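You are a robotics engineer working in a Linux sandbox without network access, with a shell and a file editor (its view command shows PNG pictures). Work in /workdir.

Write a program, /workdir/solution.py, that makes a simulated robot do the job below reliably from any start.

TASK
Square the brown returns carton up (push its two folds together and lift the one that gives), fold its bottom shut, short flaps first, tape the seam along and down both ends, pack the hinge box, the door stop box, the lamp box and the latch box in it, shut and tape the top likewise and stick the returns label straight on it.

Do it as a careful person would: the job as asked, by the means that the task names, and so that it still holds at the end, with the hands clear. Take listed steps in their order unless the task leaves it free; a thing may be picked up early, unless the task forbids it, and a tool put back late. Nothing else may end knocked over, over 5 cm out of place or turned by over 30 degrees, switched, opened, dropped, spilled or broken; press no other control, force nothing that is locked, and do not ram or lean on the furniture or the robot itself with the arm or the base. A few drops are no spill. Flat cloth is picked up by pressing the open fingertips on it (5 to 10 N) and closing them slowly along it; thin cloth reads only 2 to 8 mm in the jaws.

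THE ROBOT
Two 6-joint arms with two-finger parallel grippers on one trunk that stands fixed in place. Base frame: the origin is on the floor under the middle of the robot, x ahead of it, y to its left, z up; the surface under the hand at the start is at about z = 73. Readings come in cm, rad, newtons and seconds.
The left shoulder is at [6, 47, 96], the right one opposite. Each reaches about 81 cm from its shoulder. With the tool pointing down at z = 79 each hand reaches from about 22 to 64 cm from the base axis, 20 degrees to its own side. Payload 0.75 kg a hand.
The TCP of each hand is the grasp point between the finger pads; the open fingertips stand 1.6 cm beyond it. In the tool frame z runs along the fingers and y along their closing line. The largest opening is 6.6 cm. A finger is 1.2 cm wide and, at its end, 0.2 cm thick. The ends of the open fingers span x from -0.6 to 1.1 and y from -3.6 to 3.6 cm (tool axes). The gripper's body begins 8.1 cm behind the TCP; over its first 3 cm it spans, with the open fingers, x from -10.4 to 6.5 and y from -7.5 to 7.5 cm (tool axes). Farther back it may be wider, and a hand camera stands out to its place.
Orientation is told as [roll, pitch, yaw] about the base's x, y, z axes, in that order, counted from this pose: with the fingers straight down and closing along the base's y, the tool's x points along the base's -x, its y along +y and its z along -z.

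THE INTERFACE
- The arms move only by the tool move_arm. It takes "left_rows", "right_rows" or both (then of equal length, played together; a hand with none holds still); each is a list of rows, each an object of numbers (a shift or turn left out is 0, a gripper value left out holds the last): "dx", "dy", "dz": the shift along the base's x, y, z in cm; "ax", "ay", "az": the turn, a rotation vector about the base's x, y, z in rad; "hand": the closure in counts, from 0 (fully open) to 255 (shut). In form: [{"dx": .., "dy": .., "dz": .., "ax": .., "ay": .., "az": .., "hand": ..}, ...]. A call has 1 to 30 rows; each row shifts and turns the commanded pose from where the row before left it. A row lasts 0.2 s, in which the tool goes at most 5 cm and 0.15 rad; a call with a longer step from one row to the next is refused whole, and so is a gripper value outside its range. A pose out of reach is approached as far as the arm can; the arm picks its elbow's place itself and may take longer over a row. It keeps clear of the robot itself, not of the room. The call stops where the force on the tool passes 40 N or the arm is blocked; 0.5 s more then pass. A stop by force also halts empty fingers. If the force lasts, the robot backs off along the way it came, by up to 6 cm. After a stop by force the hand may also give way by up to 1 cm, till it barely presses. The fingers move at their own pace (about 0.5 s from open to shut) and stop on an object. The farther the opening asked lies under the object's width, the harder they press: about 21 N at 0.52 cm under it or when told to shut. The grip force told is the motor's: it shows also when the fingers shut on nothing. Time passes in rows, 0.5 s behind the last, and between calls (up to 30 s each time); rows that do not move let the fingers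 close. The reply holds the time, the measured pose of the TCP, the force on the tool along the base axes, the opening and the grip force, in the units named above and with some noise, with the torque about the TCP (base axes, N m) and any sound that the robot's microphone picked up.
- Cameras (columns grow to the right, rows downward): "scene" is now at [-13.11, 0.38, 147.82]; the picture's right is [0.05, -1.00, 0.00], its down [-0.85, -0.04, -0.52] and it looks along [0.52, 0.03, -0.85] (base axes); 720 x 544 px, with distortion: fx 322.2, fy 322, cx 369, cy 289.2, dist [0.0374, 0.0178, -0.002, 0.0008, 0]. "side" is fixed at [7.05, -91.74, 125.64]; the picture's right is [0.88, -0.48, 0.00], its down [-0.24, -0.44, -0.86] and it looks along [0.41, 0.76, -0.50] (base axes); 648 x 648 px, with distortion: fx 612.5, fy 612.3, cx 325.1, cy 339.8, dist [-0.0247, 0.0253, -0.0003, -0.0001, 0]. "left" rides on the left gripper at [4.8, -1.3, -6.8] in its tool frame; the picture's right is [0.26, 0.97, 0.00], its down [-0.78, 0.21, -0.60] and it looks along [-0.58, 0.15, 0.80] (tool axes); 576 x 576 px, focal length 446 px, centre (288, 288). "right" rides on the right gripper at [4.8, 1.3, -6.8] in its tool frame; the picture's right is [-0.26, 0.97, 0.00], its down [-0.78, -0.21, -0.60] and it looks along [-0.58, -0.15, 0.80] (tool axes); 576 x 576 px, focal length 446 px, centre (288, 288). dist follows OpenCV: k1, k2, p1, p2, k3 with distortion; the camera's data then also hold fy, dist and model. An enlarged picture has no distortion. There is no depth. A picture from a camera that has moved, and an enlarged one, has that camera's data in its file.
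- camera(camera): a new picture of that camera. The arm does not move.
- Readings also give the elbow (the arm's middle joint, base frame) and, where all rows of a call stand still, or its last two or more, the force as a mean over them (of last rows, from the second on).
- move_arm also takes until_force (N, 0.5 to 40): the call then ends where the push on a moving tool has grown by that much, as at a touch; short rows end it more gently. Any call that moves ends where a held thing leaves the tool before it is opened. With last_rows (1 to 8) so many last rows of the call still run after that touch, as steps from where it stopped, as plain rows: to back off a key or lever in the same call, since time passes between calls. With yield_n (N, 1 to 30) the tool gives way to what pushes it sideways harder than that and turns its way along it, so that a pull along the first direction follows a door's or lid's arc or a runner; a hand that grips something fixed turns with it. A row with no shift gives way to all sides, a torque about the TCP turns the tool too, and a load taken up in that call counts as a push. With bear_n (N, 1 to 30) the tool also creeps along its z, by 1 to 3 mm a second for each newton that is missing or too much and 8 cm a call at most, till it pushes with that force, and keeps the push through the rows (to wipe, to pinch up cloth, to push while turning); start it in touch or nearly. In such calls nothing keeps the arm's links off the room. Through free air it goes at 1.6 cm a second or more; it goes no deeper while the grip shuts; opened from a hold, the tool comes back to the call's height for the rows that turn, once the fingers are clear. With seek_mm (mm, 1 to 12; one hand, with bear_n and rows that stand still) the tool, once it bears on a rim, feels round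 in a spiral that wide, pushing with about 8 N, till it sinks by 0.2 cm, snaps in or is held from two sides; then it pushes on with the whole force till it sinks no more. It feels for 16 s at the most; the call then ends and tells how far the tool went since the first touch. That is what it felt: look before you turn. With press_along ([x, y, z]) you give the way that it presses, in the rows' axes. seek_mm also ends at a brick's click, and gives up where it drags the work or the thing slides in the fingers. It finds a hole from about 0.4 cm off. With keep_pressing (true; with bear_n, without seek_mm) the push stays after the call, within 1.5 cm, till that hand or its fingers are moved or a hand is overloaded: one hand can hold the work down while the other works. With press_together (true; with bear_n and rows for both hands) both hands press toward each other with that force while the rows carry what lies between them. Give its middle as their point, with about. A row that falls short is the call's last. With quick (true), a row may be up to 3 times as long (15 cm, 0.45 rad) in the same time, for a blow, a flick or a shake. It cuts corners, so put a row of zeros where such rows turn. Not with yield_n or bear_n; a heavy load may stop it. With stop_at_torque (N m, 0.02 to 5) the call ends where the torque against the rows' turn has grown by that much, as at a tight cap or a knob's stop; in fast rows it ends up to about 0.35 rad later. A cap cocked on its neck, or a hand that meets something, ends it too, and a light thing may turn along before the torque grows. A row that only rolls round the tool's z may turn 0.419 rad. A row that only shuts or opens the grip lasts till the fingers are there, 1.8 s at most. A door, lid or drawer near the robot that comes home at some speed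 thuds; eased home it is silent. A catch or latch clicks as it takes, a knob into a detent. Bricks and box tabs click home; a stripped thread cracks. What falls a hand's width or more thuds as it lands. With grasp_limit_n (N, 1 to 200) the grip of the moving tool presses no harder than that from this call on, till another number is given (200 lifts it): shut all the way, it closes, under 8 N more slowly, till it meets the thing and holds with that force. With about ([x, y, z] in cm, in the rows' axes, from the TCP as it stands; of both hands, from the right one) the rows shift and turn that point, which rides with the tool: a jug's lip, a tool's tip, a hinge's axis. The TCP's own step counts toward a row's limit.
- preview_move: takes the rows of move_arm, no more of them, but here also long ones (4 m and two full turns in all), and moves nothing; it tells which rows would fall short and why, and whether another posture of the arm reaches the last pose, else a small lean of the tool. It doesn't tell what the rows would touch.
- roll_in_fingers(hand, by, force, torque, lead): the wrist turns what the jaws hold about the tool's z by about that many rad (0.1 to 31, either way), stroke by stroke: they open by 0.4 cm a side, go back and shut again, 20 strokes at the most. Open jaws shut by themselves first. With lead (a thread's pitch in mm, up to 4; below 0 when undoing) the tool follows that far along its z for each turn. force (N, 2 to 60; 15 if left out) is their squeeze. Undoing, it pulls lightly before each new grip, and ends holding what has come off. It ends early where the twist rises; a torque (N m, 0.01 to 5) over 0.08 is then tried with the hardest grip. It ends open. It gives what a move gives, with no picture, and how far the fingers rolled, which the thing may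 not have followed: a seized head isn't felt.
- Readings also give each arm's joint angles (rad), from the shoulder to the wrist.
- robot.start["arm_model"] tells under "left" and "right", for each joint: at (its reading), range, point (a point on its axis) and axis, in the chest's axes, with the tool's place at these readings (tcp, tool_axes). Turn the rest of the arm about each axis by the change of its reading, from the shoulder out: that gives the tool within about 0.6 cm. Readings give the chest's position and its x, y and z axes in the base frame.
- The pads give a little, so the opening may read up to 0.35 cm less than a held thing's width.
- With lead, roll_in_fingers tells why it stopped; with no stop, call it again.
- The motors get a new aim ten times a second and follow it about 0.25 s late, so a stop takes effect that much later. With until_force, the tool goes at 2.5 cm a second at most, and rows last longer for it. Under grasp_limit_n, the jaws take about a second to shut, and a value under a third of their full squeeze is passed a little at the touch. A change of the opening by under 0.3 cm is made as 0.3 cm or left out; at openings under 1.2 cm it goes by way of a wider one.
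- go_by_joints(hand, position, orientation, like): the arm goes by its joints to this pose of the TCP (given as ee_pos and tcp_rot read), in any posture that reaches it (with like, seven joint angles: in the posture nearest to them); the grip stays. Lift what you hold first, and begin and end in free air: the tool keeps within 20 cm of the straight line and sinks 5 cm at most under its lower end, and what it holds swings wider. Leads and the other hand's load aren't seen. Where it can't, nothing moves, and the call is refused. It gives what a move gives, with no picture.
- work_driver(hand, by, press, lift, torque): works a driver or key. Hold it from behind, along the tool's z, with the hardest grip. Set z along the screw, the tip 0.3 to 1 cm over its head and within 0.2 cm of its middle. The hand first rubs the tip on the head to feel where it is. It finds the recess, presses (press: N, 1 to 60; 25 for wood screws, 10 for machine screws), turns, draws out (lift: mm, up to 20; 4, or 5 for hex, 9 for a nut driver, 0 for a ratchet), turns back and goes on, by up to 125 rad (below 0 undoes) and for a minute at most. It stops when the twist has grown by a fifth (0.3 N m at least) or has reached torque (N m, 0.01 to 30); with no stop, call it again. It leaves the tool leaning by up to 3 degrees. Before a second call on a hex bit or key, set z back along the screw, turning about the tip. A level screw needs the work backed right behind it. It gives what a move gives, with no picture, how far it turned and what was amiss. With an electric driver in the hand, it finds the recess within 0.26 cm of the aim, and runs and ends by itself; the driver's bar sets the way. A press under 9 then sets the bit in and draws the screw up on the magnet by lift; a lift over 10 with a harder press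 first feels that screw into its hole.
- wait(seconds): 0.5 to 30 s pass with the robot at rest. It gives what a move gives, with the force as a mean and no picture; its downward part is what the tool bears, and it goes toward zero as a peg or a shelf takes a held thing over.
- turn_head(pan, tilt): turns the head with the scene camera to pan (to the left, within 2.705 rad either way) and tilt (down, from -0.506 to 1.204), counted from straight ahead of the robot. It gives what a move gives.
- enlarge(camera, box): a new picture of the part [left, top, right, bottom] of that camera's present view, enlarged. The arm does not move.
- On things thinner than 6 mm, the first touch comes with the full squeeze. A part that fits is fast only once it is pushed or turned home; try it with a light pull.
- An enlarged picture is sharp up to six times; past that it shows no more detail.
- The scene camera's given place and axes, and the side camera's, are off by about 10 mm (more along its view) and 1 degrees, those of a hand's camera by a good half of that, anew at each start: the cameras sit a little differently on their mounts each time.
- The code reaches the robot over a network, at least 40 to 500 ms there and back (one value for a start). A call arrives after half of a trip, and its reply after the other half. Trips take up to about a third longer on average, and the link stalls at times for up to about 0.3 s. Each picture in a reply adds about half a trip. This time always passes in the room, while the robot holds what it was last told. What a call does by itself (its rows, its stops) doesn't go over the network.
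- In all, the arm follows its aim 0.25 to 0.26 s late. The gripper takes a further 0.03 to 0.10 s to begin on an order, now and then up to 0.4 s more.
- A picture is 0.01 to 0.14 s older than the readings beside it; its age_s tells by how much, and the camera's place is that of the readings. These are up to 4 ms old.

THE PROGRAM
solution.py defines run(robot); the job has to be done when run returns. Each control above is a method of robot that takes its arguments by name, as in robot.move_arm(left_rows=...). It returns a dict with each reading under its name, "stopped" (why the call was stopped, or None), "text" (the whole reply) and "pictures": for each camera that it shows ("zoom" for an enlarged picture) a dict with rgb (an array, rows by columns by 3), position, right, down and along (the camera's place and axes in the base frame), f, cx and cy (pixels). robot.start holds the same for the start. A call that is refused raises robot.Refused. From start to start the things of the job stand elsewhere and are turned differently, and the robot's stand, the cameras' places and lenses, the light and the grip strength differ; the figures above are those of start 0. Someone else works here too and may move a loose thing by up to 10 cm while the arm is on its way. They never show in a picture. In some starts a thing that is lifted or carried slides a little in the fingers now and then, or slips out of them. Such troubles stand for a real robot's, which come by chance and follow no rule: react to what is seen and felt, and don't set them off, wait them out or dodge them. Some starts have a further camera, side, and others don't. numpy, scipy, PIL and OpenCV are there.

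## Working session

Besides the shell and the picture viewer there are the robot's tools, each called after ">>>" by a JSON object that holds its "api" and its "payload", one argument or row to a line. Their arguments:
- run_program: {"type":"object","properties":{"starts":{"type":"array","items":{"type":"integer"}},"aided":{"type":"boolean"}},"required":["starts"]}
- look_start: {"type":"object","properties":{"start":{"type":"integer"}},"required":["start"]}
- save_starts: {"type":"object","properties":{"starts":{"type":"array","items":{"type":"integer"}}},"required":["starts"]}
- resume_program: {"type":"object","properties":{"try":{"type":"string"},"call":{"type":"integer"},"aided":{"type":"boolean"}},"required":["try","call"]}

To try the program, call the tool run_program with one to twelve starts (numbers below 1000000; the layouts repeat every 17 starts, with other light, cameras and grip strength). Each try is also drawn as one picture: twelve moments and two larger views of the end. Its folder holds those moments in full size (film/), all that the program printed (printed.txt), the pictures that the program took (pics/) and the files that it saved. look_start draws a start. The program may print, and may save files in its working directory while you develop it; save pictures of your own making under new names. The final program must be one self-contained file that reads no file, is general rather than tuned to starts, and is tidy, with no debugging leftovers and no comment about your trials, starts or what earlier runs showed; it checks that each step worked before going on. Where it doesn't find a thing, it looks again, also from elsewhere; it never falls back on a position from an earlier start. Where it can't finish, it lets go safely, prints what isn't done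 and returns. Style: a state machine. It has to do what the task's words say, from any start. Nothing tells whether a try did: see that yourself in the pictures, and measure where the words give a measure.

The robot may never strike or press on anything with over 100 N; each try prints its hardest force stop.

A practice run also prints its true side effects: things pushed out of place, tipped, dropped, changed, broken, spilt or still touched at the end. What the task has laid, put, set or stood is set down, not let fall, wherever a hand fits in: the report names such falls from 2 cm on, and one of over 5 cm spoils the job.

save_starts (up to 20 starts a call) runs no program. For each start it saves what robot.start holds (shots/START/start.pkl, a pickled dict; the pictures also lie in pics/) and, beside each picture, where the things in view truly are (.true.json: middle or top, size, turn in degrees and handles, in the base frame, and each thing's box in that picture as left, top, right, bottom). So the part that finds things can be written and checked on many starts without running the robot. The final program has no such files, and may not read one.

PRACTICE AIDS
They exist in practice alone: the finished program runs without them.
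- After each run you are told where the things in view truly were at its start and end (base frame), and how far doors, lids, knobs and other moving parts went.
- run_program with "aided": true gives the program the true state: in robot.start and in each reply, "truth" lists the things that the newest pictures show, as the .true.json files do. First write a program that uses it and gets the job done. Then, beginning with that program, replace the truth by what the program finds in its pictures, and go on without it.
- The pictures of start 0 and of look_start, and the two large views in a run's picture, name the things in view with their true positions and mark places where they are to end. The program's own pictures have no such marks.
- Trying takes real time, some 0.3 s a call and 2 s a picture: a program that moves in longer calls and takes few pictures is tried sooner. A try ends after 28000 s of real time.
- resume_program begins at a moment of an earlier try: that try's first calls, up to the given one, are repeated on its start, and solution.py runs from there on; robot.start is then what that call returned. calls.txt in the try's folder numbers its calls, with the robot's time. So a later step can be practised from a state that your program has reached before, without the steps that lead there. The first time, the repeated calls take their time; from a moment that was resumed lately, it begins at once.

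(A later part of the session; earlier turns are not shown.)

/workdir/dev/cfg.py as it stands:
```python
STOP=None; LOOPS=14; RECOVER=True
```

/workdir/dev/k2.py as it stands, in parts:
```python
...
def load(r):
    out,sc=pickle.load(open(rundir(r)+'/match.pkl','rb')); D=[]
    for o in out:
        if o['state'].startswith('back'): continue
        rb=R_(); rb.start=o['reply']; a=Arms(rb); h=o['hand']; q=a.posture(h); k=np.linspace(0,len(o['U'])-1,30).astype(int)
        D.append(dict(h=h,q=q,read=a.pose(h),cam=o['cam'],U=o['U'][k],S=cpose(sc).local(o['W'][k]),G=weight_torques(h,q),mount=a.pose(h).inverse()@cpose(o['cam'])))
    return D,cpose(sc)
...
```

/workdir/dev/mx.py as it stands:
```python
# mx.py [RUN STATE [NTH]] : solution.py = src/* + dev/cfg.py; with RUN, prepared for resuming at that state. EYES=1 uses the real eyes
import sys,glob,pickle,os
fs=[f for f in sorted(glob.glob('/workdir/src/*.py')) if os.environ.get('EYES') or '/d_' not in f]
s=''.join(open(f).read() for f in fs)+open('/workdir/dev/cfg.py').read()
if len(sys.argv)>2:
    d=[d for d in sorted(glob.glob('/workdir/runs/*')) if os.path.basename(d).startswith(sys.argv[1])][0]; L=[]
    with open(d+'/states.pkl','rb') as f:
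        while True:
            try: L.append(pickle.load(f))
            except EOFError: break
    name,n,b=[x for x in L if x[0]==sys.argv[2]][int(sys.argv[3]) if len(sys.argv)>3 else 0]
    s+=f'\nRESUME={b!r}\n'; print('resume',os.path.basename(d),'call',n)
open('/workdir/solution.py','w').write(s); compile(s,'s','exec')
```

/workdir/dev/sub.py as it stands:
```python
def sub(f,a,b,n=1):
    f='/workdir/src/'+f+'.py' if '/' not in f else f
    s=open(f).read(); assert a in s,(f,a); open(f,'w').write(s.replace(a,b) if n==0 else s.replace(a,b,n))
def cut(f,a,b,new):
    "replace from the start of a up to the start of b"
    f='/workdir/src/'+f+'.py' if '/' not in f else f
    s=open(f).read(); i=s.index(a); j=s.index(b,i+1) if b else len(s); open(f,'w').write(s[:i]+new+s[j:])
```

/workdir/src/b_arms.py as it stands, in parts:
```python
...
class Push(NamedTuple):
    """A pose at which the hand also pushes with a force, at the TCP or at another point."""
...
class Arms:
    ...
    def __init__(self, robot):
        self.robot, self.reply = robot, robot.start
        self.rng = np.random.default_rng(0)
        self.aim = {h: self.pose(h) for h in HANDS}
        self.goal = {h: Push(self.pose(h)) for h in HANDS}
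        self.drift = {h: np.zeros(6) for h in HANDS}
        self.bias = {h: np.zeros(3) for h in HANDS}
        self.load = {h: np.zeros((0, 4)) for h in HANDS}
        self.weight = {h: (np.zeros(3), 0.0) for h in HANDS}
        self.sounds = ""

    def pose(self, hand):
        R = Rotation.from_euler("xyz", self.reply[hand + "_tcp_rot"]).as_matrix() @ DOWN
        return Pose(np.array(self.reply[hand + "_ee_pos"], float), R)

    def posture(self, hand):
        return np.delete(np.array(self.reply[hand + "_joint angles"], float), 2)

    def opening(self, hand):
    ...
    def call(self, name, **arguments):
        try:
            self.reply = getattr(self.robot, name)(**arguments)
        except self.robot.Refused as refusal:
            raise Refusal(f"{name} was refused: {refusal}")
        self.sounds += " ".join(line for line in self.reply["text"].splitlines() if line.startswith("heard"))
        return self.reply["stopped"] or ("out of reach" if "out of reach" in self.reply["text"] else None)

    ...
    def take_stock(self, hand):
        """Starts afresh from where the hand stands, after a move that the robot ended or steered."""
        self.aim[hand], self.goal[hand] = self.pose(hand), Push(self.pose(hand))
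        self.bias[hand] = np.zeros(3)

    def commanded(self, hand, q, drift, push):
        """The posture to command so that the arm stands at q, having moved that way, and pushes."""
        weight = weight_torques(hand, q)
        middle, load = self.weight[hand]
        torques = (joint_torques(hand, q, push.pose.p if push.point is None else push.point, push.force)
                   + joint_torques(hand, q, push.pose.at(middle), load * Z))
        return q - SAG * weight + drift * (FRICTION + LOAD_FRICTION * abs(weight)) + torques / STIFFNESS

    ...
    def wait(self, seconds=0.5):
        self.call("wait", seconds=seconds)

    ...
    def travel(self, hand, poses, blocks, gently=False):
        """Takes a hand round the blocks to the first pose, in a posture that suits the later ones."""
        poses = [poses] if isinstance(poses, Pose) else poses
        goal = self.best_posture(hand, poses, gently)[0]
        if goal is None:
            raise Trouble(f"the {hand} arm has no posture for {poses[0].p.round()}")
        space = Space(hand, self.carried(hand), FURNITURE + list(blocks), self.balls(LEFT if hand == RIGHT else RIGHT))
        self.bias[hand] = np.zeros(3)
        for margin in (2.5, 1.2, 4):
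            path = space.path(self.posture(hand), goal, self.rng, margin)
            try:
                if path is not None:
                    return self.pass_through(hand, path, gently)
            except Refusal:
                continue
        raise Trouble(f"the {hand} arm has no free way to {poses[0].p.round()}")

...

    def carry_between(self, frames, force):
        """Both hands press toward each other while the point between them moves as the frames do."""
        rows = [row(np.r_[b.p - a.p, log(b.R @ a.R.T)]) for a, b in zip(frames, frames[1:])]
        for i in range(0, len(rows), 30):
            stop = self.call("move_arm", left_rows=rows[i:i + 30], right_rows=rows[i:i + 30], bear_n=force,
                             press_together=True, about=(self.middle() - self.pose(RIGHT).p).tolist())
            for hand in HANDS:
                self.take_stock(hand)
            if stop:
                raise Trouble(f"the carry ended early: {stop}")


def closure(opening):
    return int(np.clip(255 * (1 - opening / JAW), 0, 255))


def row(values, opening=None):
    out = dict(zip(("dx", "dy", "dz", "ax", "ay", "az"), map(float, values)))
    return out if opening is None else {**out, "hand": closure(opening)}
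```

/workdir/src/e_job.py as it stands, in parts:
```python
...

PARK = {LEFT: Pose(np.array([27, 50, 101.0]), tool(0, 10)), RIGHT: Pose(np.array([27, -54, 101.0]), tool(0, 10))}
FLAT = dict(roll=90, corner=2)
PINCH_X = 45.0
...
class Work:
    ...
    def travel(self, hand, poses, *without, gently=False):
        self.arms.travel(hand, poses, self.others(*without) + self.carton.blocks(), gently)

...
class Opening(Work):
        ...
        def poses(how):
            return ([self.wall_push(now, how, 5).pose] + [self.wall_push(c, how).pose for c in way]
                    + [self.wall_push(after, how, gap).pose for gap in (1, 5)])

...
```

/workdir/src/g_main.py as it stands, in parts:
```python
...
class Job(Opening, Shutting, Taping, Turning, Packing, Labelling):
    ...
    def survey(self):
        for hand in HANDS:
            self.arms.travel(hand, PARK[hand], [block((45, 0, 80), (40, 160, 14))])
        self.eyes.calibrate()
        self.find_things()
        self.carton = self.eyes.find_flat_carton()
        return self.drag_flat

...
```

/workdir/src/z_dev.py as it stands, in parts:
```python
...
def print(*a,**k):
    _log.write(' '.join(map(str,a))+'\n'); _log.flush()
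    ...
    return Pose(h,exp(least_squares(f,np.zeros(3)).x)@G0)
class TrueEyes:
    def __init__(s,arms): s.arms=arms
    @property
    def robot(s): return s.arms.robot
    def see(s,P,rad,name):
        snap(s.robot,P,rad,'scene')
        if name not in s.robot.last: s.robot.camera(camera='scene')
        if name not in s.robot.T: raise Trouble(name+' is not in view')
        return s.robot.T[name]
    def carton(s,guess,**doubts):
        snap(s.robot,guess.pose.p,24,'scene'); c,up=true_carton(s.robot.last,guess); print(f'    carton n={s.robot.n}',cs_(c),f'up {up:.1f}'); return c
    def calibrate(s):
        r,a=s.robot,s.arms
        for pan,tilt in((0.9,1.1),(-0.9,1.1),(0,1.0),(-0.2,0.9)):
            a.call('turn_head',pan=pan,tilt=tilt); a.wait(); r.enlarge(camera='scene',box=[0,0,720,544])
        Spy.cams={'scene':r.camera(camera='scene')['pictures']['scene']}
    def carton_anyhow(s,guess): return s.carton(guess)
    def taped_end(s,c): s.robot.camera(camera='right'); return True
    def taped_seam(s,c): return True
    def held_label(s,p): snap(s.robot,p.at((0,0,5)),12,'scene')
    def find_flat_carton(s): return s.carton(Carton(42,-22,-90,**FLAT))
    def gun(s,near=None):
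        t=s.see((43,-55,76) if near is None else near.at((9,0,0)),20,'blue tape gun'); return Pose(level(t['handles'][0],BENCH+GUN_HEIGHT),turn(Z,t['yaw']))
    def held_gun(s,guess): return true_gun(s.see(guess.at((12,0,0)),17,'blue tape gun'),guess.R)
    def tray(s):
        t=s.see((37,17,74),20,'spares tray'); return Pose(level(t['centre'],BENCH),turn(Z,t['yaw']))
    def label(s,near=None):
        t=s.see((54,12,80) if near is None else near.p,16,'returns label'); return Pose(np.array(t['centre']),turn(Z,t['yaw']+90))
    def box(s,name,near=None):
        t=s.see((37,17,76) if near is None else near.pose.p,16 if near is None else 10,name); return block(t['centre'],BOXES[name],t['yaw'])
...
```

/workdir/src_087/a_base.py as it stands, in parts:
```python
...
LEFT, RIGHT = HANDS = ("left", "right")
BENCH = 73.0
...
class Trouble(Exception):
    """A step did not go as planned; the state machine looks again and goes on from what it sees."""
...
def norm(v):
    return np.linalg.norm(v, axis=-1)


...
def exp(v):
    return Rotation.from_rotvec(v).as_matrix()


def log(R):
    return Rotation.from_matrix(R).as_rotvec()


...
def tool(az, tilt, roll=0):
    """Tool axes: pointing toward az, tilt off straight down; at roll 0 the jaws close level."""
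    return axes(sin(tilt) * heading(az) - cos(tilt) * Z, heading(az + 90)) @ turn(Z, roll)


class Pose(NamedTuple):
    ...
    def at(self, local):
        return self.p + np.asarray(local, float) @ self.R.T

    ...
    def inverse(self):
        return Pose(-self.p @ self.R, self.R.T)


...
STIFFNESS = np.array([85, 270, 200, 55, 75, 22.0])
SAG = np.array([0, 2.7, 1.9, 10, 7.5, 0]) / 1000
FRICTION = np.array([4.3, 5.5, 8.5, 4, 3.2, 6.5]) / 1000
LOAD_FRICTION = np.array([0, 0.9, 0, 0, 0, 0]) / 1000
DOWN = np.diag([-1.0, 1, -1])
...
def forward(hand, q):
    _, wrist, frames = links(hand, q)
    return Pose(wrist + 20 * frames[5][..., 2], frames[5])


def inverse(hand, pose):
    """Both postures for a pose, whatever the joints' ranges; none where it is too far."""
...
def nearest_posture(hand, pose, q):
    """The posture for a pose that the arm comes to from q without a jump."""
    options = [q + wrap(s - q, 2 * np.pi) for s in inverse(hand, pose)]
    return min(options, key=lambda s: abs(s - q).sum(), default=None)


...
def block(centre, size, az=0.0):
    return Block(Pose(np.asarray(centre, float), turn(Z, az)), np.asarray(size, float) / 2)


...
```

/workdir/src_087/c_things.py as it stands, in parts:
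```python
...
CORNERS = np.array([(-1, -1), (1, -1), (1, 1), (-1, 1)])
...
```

```bash
cd /workdir && cat dev/sub.py && cat > src/c_views.py <<'E'


# ---------------------------------------------------------------- the cameras

HEAD = (-0.2, 0.9)
SURVEY_POSTURES = {
    LEFT: ((0.9, 0.5, 1.3, -0.1, 1.2, -0.6), (1.3, 0.4, 1.9, -1.4, 0.8, -0.8), (0.8, 0.8, 0.8, 0, 1.5, 0.9),
           (1.0, 0.2, 1.7, 0, 1.2, 0.9), (0.4, -0.1, 2.1, 0.8, 0.8, 1.4), (0.8, -0.2, 2.4, 2.3, -0.6, 0.7)),
    RIGHT: ((1.0, 0.5, 1.0, -0.1, 1.5, -1.0), (0.7, 0.6, 1.0, 0.1, 1.2, -2.4), (1.4, 0.1, 2.2, -0.9, 1.5, -1.0),
            (0.9, 0.7, 0.7, 0.2, 1.7, 1.1), (1.2, -0.2, 2.6, 1.3, -0.4, 1.2), (0.5, -0.1, 2.3, 0.9, 0.7, 0.5))}
UNSEEN = [block((45, 0, 78), (60, 160, 10)), block((68, -20, 90), (14, 70, 40))]


def nudge(x):
    return Pose(x[:3], exp(x[3:6]))


class View(NamedTuple):
    """A picture without distortion; the pose's axes are its right, its down and its line of sight."""
    rgb: np.ndarray
    pose: Pose
    f: float
    centre: np.ndarray

    def pixels(self, points):
        local = self.pose.local(points)
        return local[..., :2] / np.maximum(local[..., 2:], 0.1) * self.f + self.centre

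    def on_level(self, pixels, z):
        """Where the rays through the pixels meet a height."""
        pixels = np.asarray(pixels, float)
        rays = np.concatenate([(pixels - self.centre) / self.f, np.ones_like(pixels[..., :1])], -1) @ self.pose.R.T
        return self.pose.p + rays * (z - self.pose.p[2]) / np.minimum(rays[..., 2:], -1e-3)

    def shows(self, pixels, margin=0):
        return ((pixels >= margin) & (pixels < np.array(self.rgb.shape[1::-1]) - 1 - margin)).all(-1)


def grain_marks(view):
    """Marks in the bench's grain, found in the picture as if it were seen from above: pixels and descriptors."""
    corners = view.on_level((CORNERS + 1) / 2 * view.rgb.shape[1::-1], BENCH)[:, :2]
    low, high = np.clip([corners.min(0), corners.max(0)], (20, -70), (85, 70))
    grid = np.moveaxis(np.mgrid[low[0]:high[0] + 1:0.1, low[1]:high[1] + 1:0.1, BENCH:BENCH + 1][..., 0], 0, -1)
    pixels = view.pixels(grid).astype(np.float32)
    light = cv2.remap(np.log(view.rgb.mean(-1, dtype=np.float32) + 8), pixels, None, cv2.INTER_LINEAR,
                      borderMode=cv2.BORDER_REPLICATE)
    grain = np.clip(128 + 700 * (cv2.GaussianBlur(light, (0, 0), 0.9) - cv2.GaussianBlur(light, (0, 0), 6)), 0, 255)
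    marks, descriptors = cv2.SIFT_create(1800).detectAndCompute(grain.astype(np.uint8), np.uint8(view.shows(pixels, 6)))
    if descriptors is None:
        return np.zeros((0, 2)), np.zeros((0, 128), np.float32)
    return view.pixels([(*(low + 0.1 * np.array(mark.pt[::-1])), BENCH) for mark in marks]), descriptors


def match_grain(view, places, known):
    """Pixels of a hand's picture and the places on the bench that they show, of those that agree on one pose."""
    pixels, descriptors = grain_marks(view)
    near = np.flatnonzero(view.shows(view.pixels(places), -60))
    if min(len(pixels), len(near)) < 30:
        return None
    pairs = [(a.queryIdx, near[a.trainIdx]) for a, b in cv2.BFMatcher().knnMatch(descriptors, known[near], 2)
             if a.distance < 0.82 * b.distance]
    pairs = np.array([(i, j) for i, j in pairs if norm(view.on_level(pixels[i], BENCH) - places[j]) < 10], int)
    if len(pairs) < 30:
        return None
    pixels, places = pixels[pairs[:, 0]], places[pairs[:, 1]]
    agree = np.flatnonzero(cv2.findHomography(places[:, :2], pixels, cv2.RANSAC, 2.5)[1])
    if len(agree) < 25:
        return None
    agree = agree[np.argsort(pixels[agree, 0])][np.linspace(0, len(agree) - 1, 30).astype(int)]
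    return pixels[agree], places[agree]


class Cameras:
    """Takes pictures, and finds out how the cameras truly sit and how far the joints' readings are off."""

    def __init__(self, arms):
        self.arms, self.rng = arms, np.random.default_rng(0)
        self.mounts = {camera: nudge(np.zeros(6)) for camera in ("scene", *HANDS)}
        self.sizes = {camera: np.array(arms.reply["pictures"][camera]["rgb"].shape[1::-1]) for camera in self.mounts}
        self.head = self.lens = None

    def view(self, camera, picture):
        pose = Pose(np.array(picture["position"], float),
                    exp(log(np.array([picture[axis] for axis in ("right", "down", "along")], float).T)))
        if camera in HANDS:
            pose = self.arms.pose(camera) @ self.arms.read_pose(camera).inverse() @ pose
        return View(np.asarray(picture["rgb"]), pose @ self.mounts[camera], picture["f"],
                    np.array([picture["cx"], picture["cy"]]) - 0.5)

    def picture(self, camera, box=None):
        box = np.clip([(0, 0), self.sizes[camera]] if box is None else box, 0, self.sizes[camera]).astype(int)
        if (box[1] - box[0]).min() < 20:
            raise Trouble("the place is out of view")
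        return self.view(camera, self.arms.robot.enlarge(camera=camera, box=box.ravel().tolist())["pictures"]["zoom"])

    def turn_head(self, pan, tilt):
        if self.head != (pan, tilt):
            self.arms.call("turn_head", pan=pan, tilt=tilt)
            self.arms.wait()
            self.head, self.lens = (pan, tilt), self.view("scene", self.arms.robot.camera(camera="scene")["pictures"]["scene"])

    def close_up(self, middle, radius):
        """The head's enlarged picture of a ball round a point."""
        half = self.lens.f * radius / self.lens.pose.local(middle)[2] * np.array([1.32, 1])
        return self.picture("scene", self.lens.pixels(middle) + np.outer([-1, 1], half))

    def calibrate(self):
        """Each hand's camera looks at the bench from several postures; all pictures then have to agree on its grain."""
        arms, sightings = self.arms, []
        self.turn_head(*HEAD)
        tiles = [self.close_up((x, y, BENCH), 16) for x in (36, 62) for y in (-44, -15, 14, 43)]
        marks = [grain_marks(tile) for tile in tiles]
        places = np.concatenate([tile.on_level(pixels, BENCH) for tile, (pixels, _) in zip(tiles, marks)])
        _, once = np.unique((places[:, :2] / 0.3).round(), axis=0, return_index=True)
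        places, known = places[once], np.concatenate([descriptors for _, descriptors in marks])[once]
        for hand in HANDS:
            for q in SURVEY_POSTURES[hand]:
                arms.go_to(hand, np.array(q, float), UNSEEN)
                arms.wait()
                view = self.picture(hand)
                matches = match_grain(view, places, known)
                if matches:
                    sightings.append((hand, arms.posture(hand), view._replace(rgb=None), *matches))
            arms.travel(hand, PARK[hand], UNSEEN)
        self.adjust(tiles[0].pose, sightings)

    def adjust(self, head, sightings):
        spread = np.r_[1, 1, 1, [0.017] * 3, [0.02, 0.01, 0.01, 0.05, 0.05, 0.05, 0.4, 0.4, 0.8, 0.01, 0.01, 0.01] * 2]

        def parts(x):
            x = x * spread
            return nudge(x[:6]), {hand: (x[i:i + 6], nudge(x[i + 6:i + 12])) for hand, i in zip(HANDS, (6, 18))}

        def misses(x):
            (mount, hands), out = parts(x), []
            eye = head @ mount
            for hand, q, view, pixels, places in sightings:
                rays = head.local(places) @ eye.R.T
                pose = forward(hand, q + hands[hand][0]) @ forward(hand, q).inverse() @ view.pose @ hands[hand][1]
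                out.append(view._replace(pose=pose).pixels(eye.p + rays * (BENCH - eye.p[2]) / rays[:, 2:]) - pixels)
            return np.array(out)

        x = np.zeros(len(spread))
        for _ in range(2):
            if min(sum(s[0] == hand for s in sightings) for hand in HANDS) < 3:
                raise Trouble("the hands' cameras have not made out the bench")
            x = least_squares(lambda x: np.r_[misses(x).ravel() / 3, x], x, loss="soft_l1", max_nfev=60).x
            errors = np.median(norm(misses(x)), axis=1)
            sightings = [s for s, error in zip(sightings, errors) if error < 3]
        mount, hands = parts(x)
        self.mounts["scene"], self.lens = self.mounts["scene"] @ mount, self.lens._replace(pose=self.lens.pose @ mount)
        for hand, (offset, mount) in hands.items():
            self.mounts[hand] = self.mounts[hand] @ mount
            self.arms.offset[hand] = self.arms.offset[hand] + offset
            self.arms.take_stock(hand)
E
cat > /tmp/p.py <<'E'
exec(open('/workdir/dev/sub.py').read())
B='b_arms.py'
sub(B,'''        self.aim = {h: self.pose(h) for h in HANDS}
''','''        self.offset = {h: np.zeros(6) for h in HANDS}
        self.aim = {h: self.pose(h) for h in HANDS}
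''')
sub(B,'''    def pose(self, hand):
        R = Rotation.from_euler("xyz", self.reply[hand + "_tcp_rot"]).as_matrix() @ DOWN
        return Pose(np.array(self.reply[hand + "_ee_pos"], float), R)

    def posture(self, hand):
        return np.delete(np.array(self.reply[hand + "_joint angles"], float), 2)
''','''    def read_pose(self, hand):
        R = Rotation.from_euler("xyz", self.reply[hand + "_tcp_rot"]).as_matrix() @ DOWN
        return Pose(np.array(self.reply[hand + "_ee_pos"], float), R)

    def posture(self, hand):
        return np.delete(np.array(self.reply[hand + "_joint angles"], float), 2) + self.offset[hand]

    def pose(self, hand):
        """Where a hand truly is, given the offsets of its joints' readings."""
        q = self.posture(hand)
        return self.read_pose(hand) @ forward(hand, q - self.offset[hand]).inverse() @ forward(hand, q)
''')
sub(B,'self.aim[hand], self.goal[hand] = self.pose(hand), Push(self.pose(hand))','self.aim[hand], self.goal[hand] = self.read_pose(hand), Push(self.pose(hand))')
sub(B,'return q - SAG * weight + drift * (FRICTION + LOAD_FRICTION * abs(weight)) + torques / STIFFNESS','return q - self.offset[hand] - SAG * weight + drift * (FRICTION + LOAD_FRICTION * abs(weight)) + torques / STIFFNESS')
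sub(B,'''            raise Trouble(f"the {hand} arm has no posture for {poses[0].p.round()}")
        space =''','''            raise Trouble(f"the {hand} arm has no posture for {poses[0].p.round()}")
        self.go_to(hand, goal, blocks, gently)

    def go_to(self, hand, goal, blocks, gently=False):
        space =''')
sub(B,'''has no free way to {poses[0].p.round()}")''','''has no free way to {forward(hand, goal).p.round()}")''')
cut(B,'    def carry_between','def closure','''    def carry_between(self, frames, force):
        """Both hands press toward each other while the point between them moves as the frames do."""
        about, rows = (self.read_pose(LEFT).p + self.read_pose(RIGHT).p) / 2, {}
        for hand in HANDS:
            held, postures = frames[0].inverse() @ self.pose(hand), [self.posture(hand)]
            for frame in frames[1:]:
                postures.append(nearest_posture(hand, frame @ held, postures[-1]))
                if postures[-1] is None:
                    raise Trouble(f"the {hand} arm can't follow the carry")
            read = [forward(hand, q - self.offset[hand]) for q in postures]
            point = read[0].local(about)
            rows[hand] = [row(np.r_[b.at(point) - a.at(point), log(b.R @ a.R.T)]) for a, b in zip(read, read[1:])]
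        stop = self.call("move_arm", left_rows=rows[LEFT], right_rows=rows[RIGHT], bear_n=force, press_together=True,
                         about=(about - self.read_pose(RIGHT).p).tolist())
        for hand in HANDS:
            self.take_stock(hand)
        if stop:
            raise Trouble(f"the carry ended early: {stop}")


''')
sub('e_job.py','''PARK = {LEFT: Pose(np.array([27, 50, 101.0]), tool(0, 10)), RIGHT: Pose(np.array([27, -54, 101.0]), tool(0, 10))}
''','')
sub('c_views.py','HEAD = (-0.2, 0.9)\n','''HEAD = (-0.2, 0.9)
PARK = {LEFT: Pose(np.array([27, 50, 101.0]), tool(0, 10)), RIGHT: Pose(np.array([27, -54, 101.0]), tool(0, 10))}
''')
sub('g_main.py','[block((45, 0, 80), (40, 160, 14))]','UNSEEN')
D='z_dev.py'
sub(D,'''class TrueEyes:
    def __init__(s,arms): s.arms=arms
''','''class TrueEyes(Cameras):
''')
cut(D,'    def calibrate(s):','    def carton_anyhow','''    def calibrate(s):
        t0=time.process_time(); Cameras.calibrate(s); print('    calibrated',round(time.process_time()-t0),'s',*[np.degrees(s.arms.offset[h]) for h in HANDS],s.mounts['scene'].p,np.degrees(log(s.mounts['scene'].R)))
''')
E
python3 /tmp/p.py; grep -n "carry_between" src/*.py; grep -n "Job(robot)" src/z_dev.py
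```

```text
def sub(f,a,b,n=1):
    f='/workdir/src/'+f+'.py' if '/' not in f else f
    s=open(f).read(); assert a in s,(f,a); open(f,'w').write(s.replace(a,b) if n==0 else s.replace(a,b,n))
def cut(f,a,b,new):
    "replace from the start of a up to the start of b"
    f='/workdir/src/'+f+'.py' if '/' not in f else f
    s=open(f).read(); i=s.index(a); j=s.index(b,i+1) if b else len(s); open(f,'w').write(s[:i]+new+s[j:])
src/b_arms.py:262:    def carry_between(self, frames, force):
src/f_job.py:55:        arms.carry_between([way[0]] * 9, 7)
src/f_job.py:58:        arms.carry_between(way[:1] + between(way[0], way[1:-1], 0.8, 0.09), 7)
src/f_job.py:61:        arms.carry_between([Pose(arms.middle(), down.R).toward(down, f) for f in np.linspace(0, 1, 12)], 7)
111:        name,robot.n,robot.T,data=pickle.loads(RESUME); job=Job.__new__(Job); job.__dict__=_thaw(data); name=RENAME.get(name,name); job.arms.robot=robot; robot.reply=job.arms.reply; [job.__dict__.setdefault(k,v) for k,v in Job(robot).__dict__.items()]
112:    else: name='survey'; job=Job(robot)Traceback (most recent call last):
  File "/tmp/p.py", line 3, in <module>
    sub(B,'''        self.aim = {h: self.pose(h) for h in HANDS}
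    ~~~^^^^^^^^^^^^^^^^^^^^^^^^^^^^^^^^^^^^^^^^^^^^^^^^^^^^^^^^^
    ''','''        self.offset = {h: np.zeros(6) for h in HANDS}
    ^^^^^^^^^^^^^^^^^^^^^^^^^^^^^^^^^^^^^^^^^^^^^^^^^^^^^^^^^^^^
            self.aim = {h: self.pose(h) for h in HANDS}
            ^^^^^^^^^^^^^^^^^^^^^^^^^^^^^^^^^^^^^^^^^^^
    ''')
    ^^^^
  File "<string>", line 3, in sub
FileNotFoundError: [Errno 2] No such file or directory: '/workdir/src/b_arms.py.py'
```

```bash
cd /workdir && grep -l dist shots/*/pics/*_left.json shots/*/pics/*_right.json | wc -l; python3 - <<'E'
import glob,json
from PIL import Image
for k in('left','scene'):
    print(k,{Image.open(f).size for f in glob.glob(f'/workdir/shots/*/pics/*_{k}.png')},sorted(round(json.load(open(f))['f']) for f in glob.glob(f'/workdir/shots/*/pics/*_{k}.json')))
E
sed -i "s/\.py'/'/g; s/dev\/sub'/dev\/sub.py'/" /tmp/p.py && python3 /tmp/p.py && cat > /tmp/p.py <<'E'
exec(open('/workdir/dev/sub.py').read())
sub('b_arms','''        about, rows = (self.read''','''        frames, rest = frames[:31], frames[30:]
        about, rows = (self.read''')
sub('b_arms','''            raise Trouble(f"the carry ended early: {stop}")
''','''            raise Trouble(f"the carry ended early: {stop}")
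        if len(rest) > 1:
            self.carry_between(rest, force)
''')
sub('c_views','''        self.sizes = {camera: np.array(arms.reply["pictures"][camera]["rgb"].shape[1::-1]) for camera in self.mounts}
''','')
cut('c_views','    def picture(','    def turn_head','''    def picture(self, camera):
        return self.view(camera, self.arms.robot.camera(camera=camera)["pictures"][camera])

''')
sub('c_views','self.view("scene", self.arms.robot.camera(camera="scene")["pictures"]["scene"])','self.picture("scene")')
sub('c_views','''        return self.picture("scene", self.lens.pixels(middle) + np.outer([-1, 1], half))
''','''        box = np.clip(self.lens.pixels(middle) + np.outer([-1, 1], half), 0, self.lens.rgb.shape[1::-1]).astype(int)
        if (box[1] - box[0]).min() < 20:
            raise Trouble("the place is out of view")
        return self.view("scene", self.arms.robot.enlarge(camera="scene", box=box.ravel().tolist())["pictures"]["zoom"])
''')
sub('c_views','''self.head, self.lens = (pan, tilt), self.picture("scene")''','''whole = self.picture("scene")
            self.head, self.lens, self.size = (pan, tilt), whole._replace(rgb=None), whole.rgb.shape[1::-1]''')
sub('c_views','0, self.lens.rgb.shape[1::-1])','0, self.size)')
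sub('c_views','self.head = self.lens = None','self.head = self.lens = self.size = None')
E
python3 /tmp/p.py; python3 dev/mx.py
```

```text
0
left {(576, 576)} [446, 446, 446, 446, 446, 446, 446, 446, 446, 446, 446, 446, 446, 446, 446, 446, 446]
scene {(720, 544)} [269, 270, 284, 298, 301, 302, 302, 304, 306, 306, 317, 322, 332, 344, 345, 374, 383]
```

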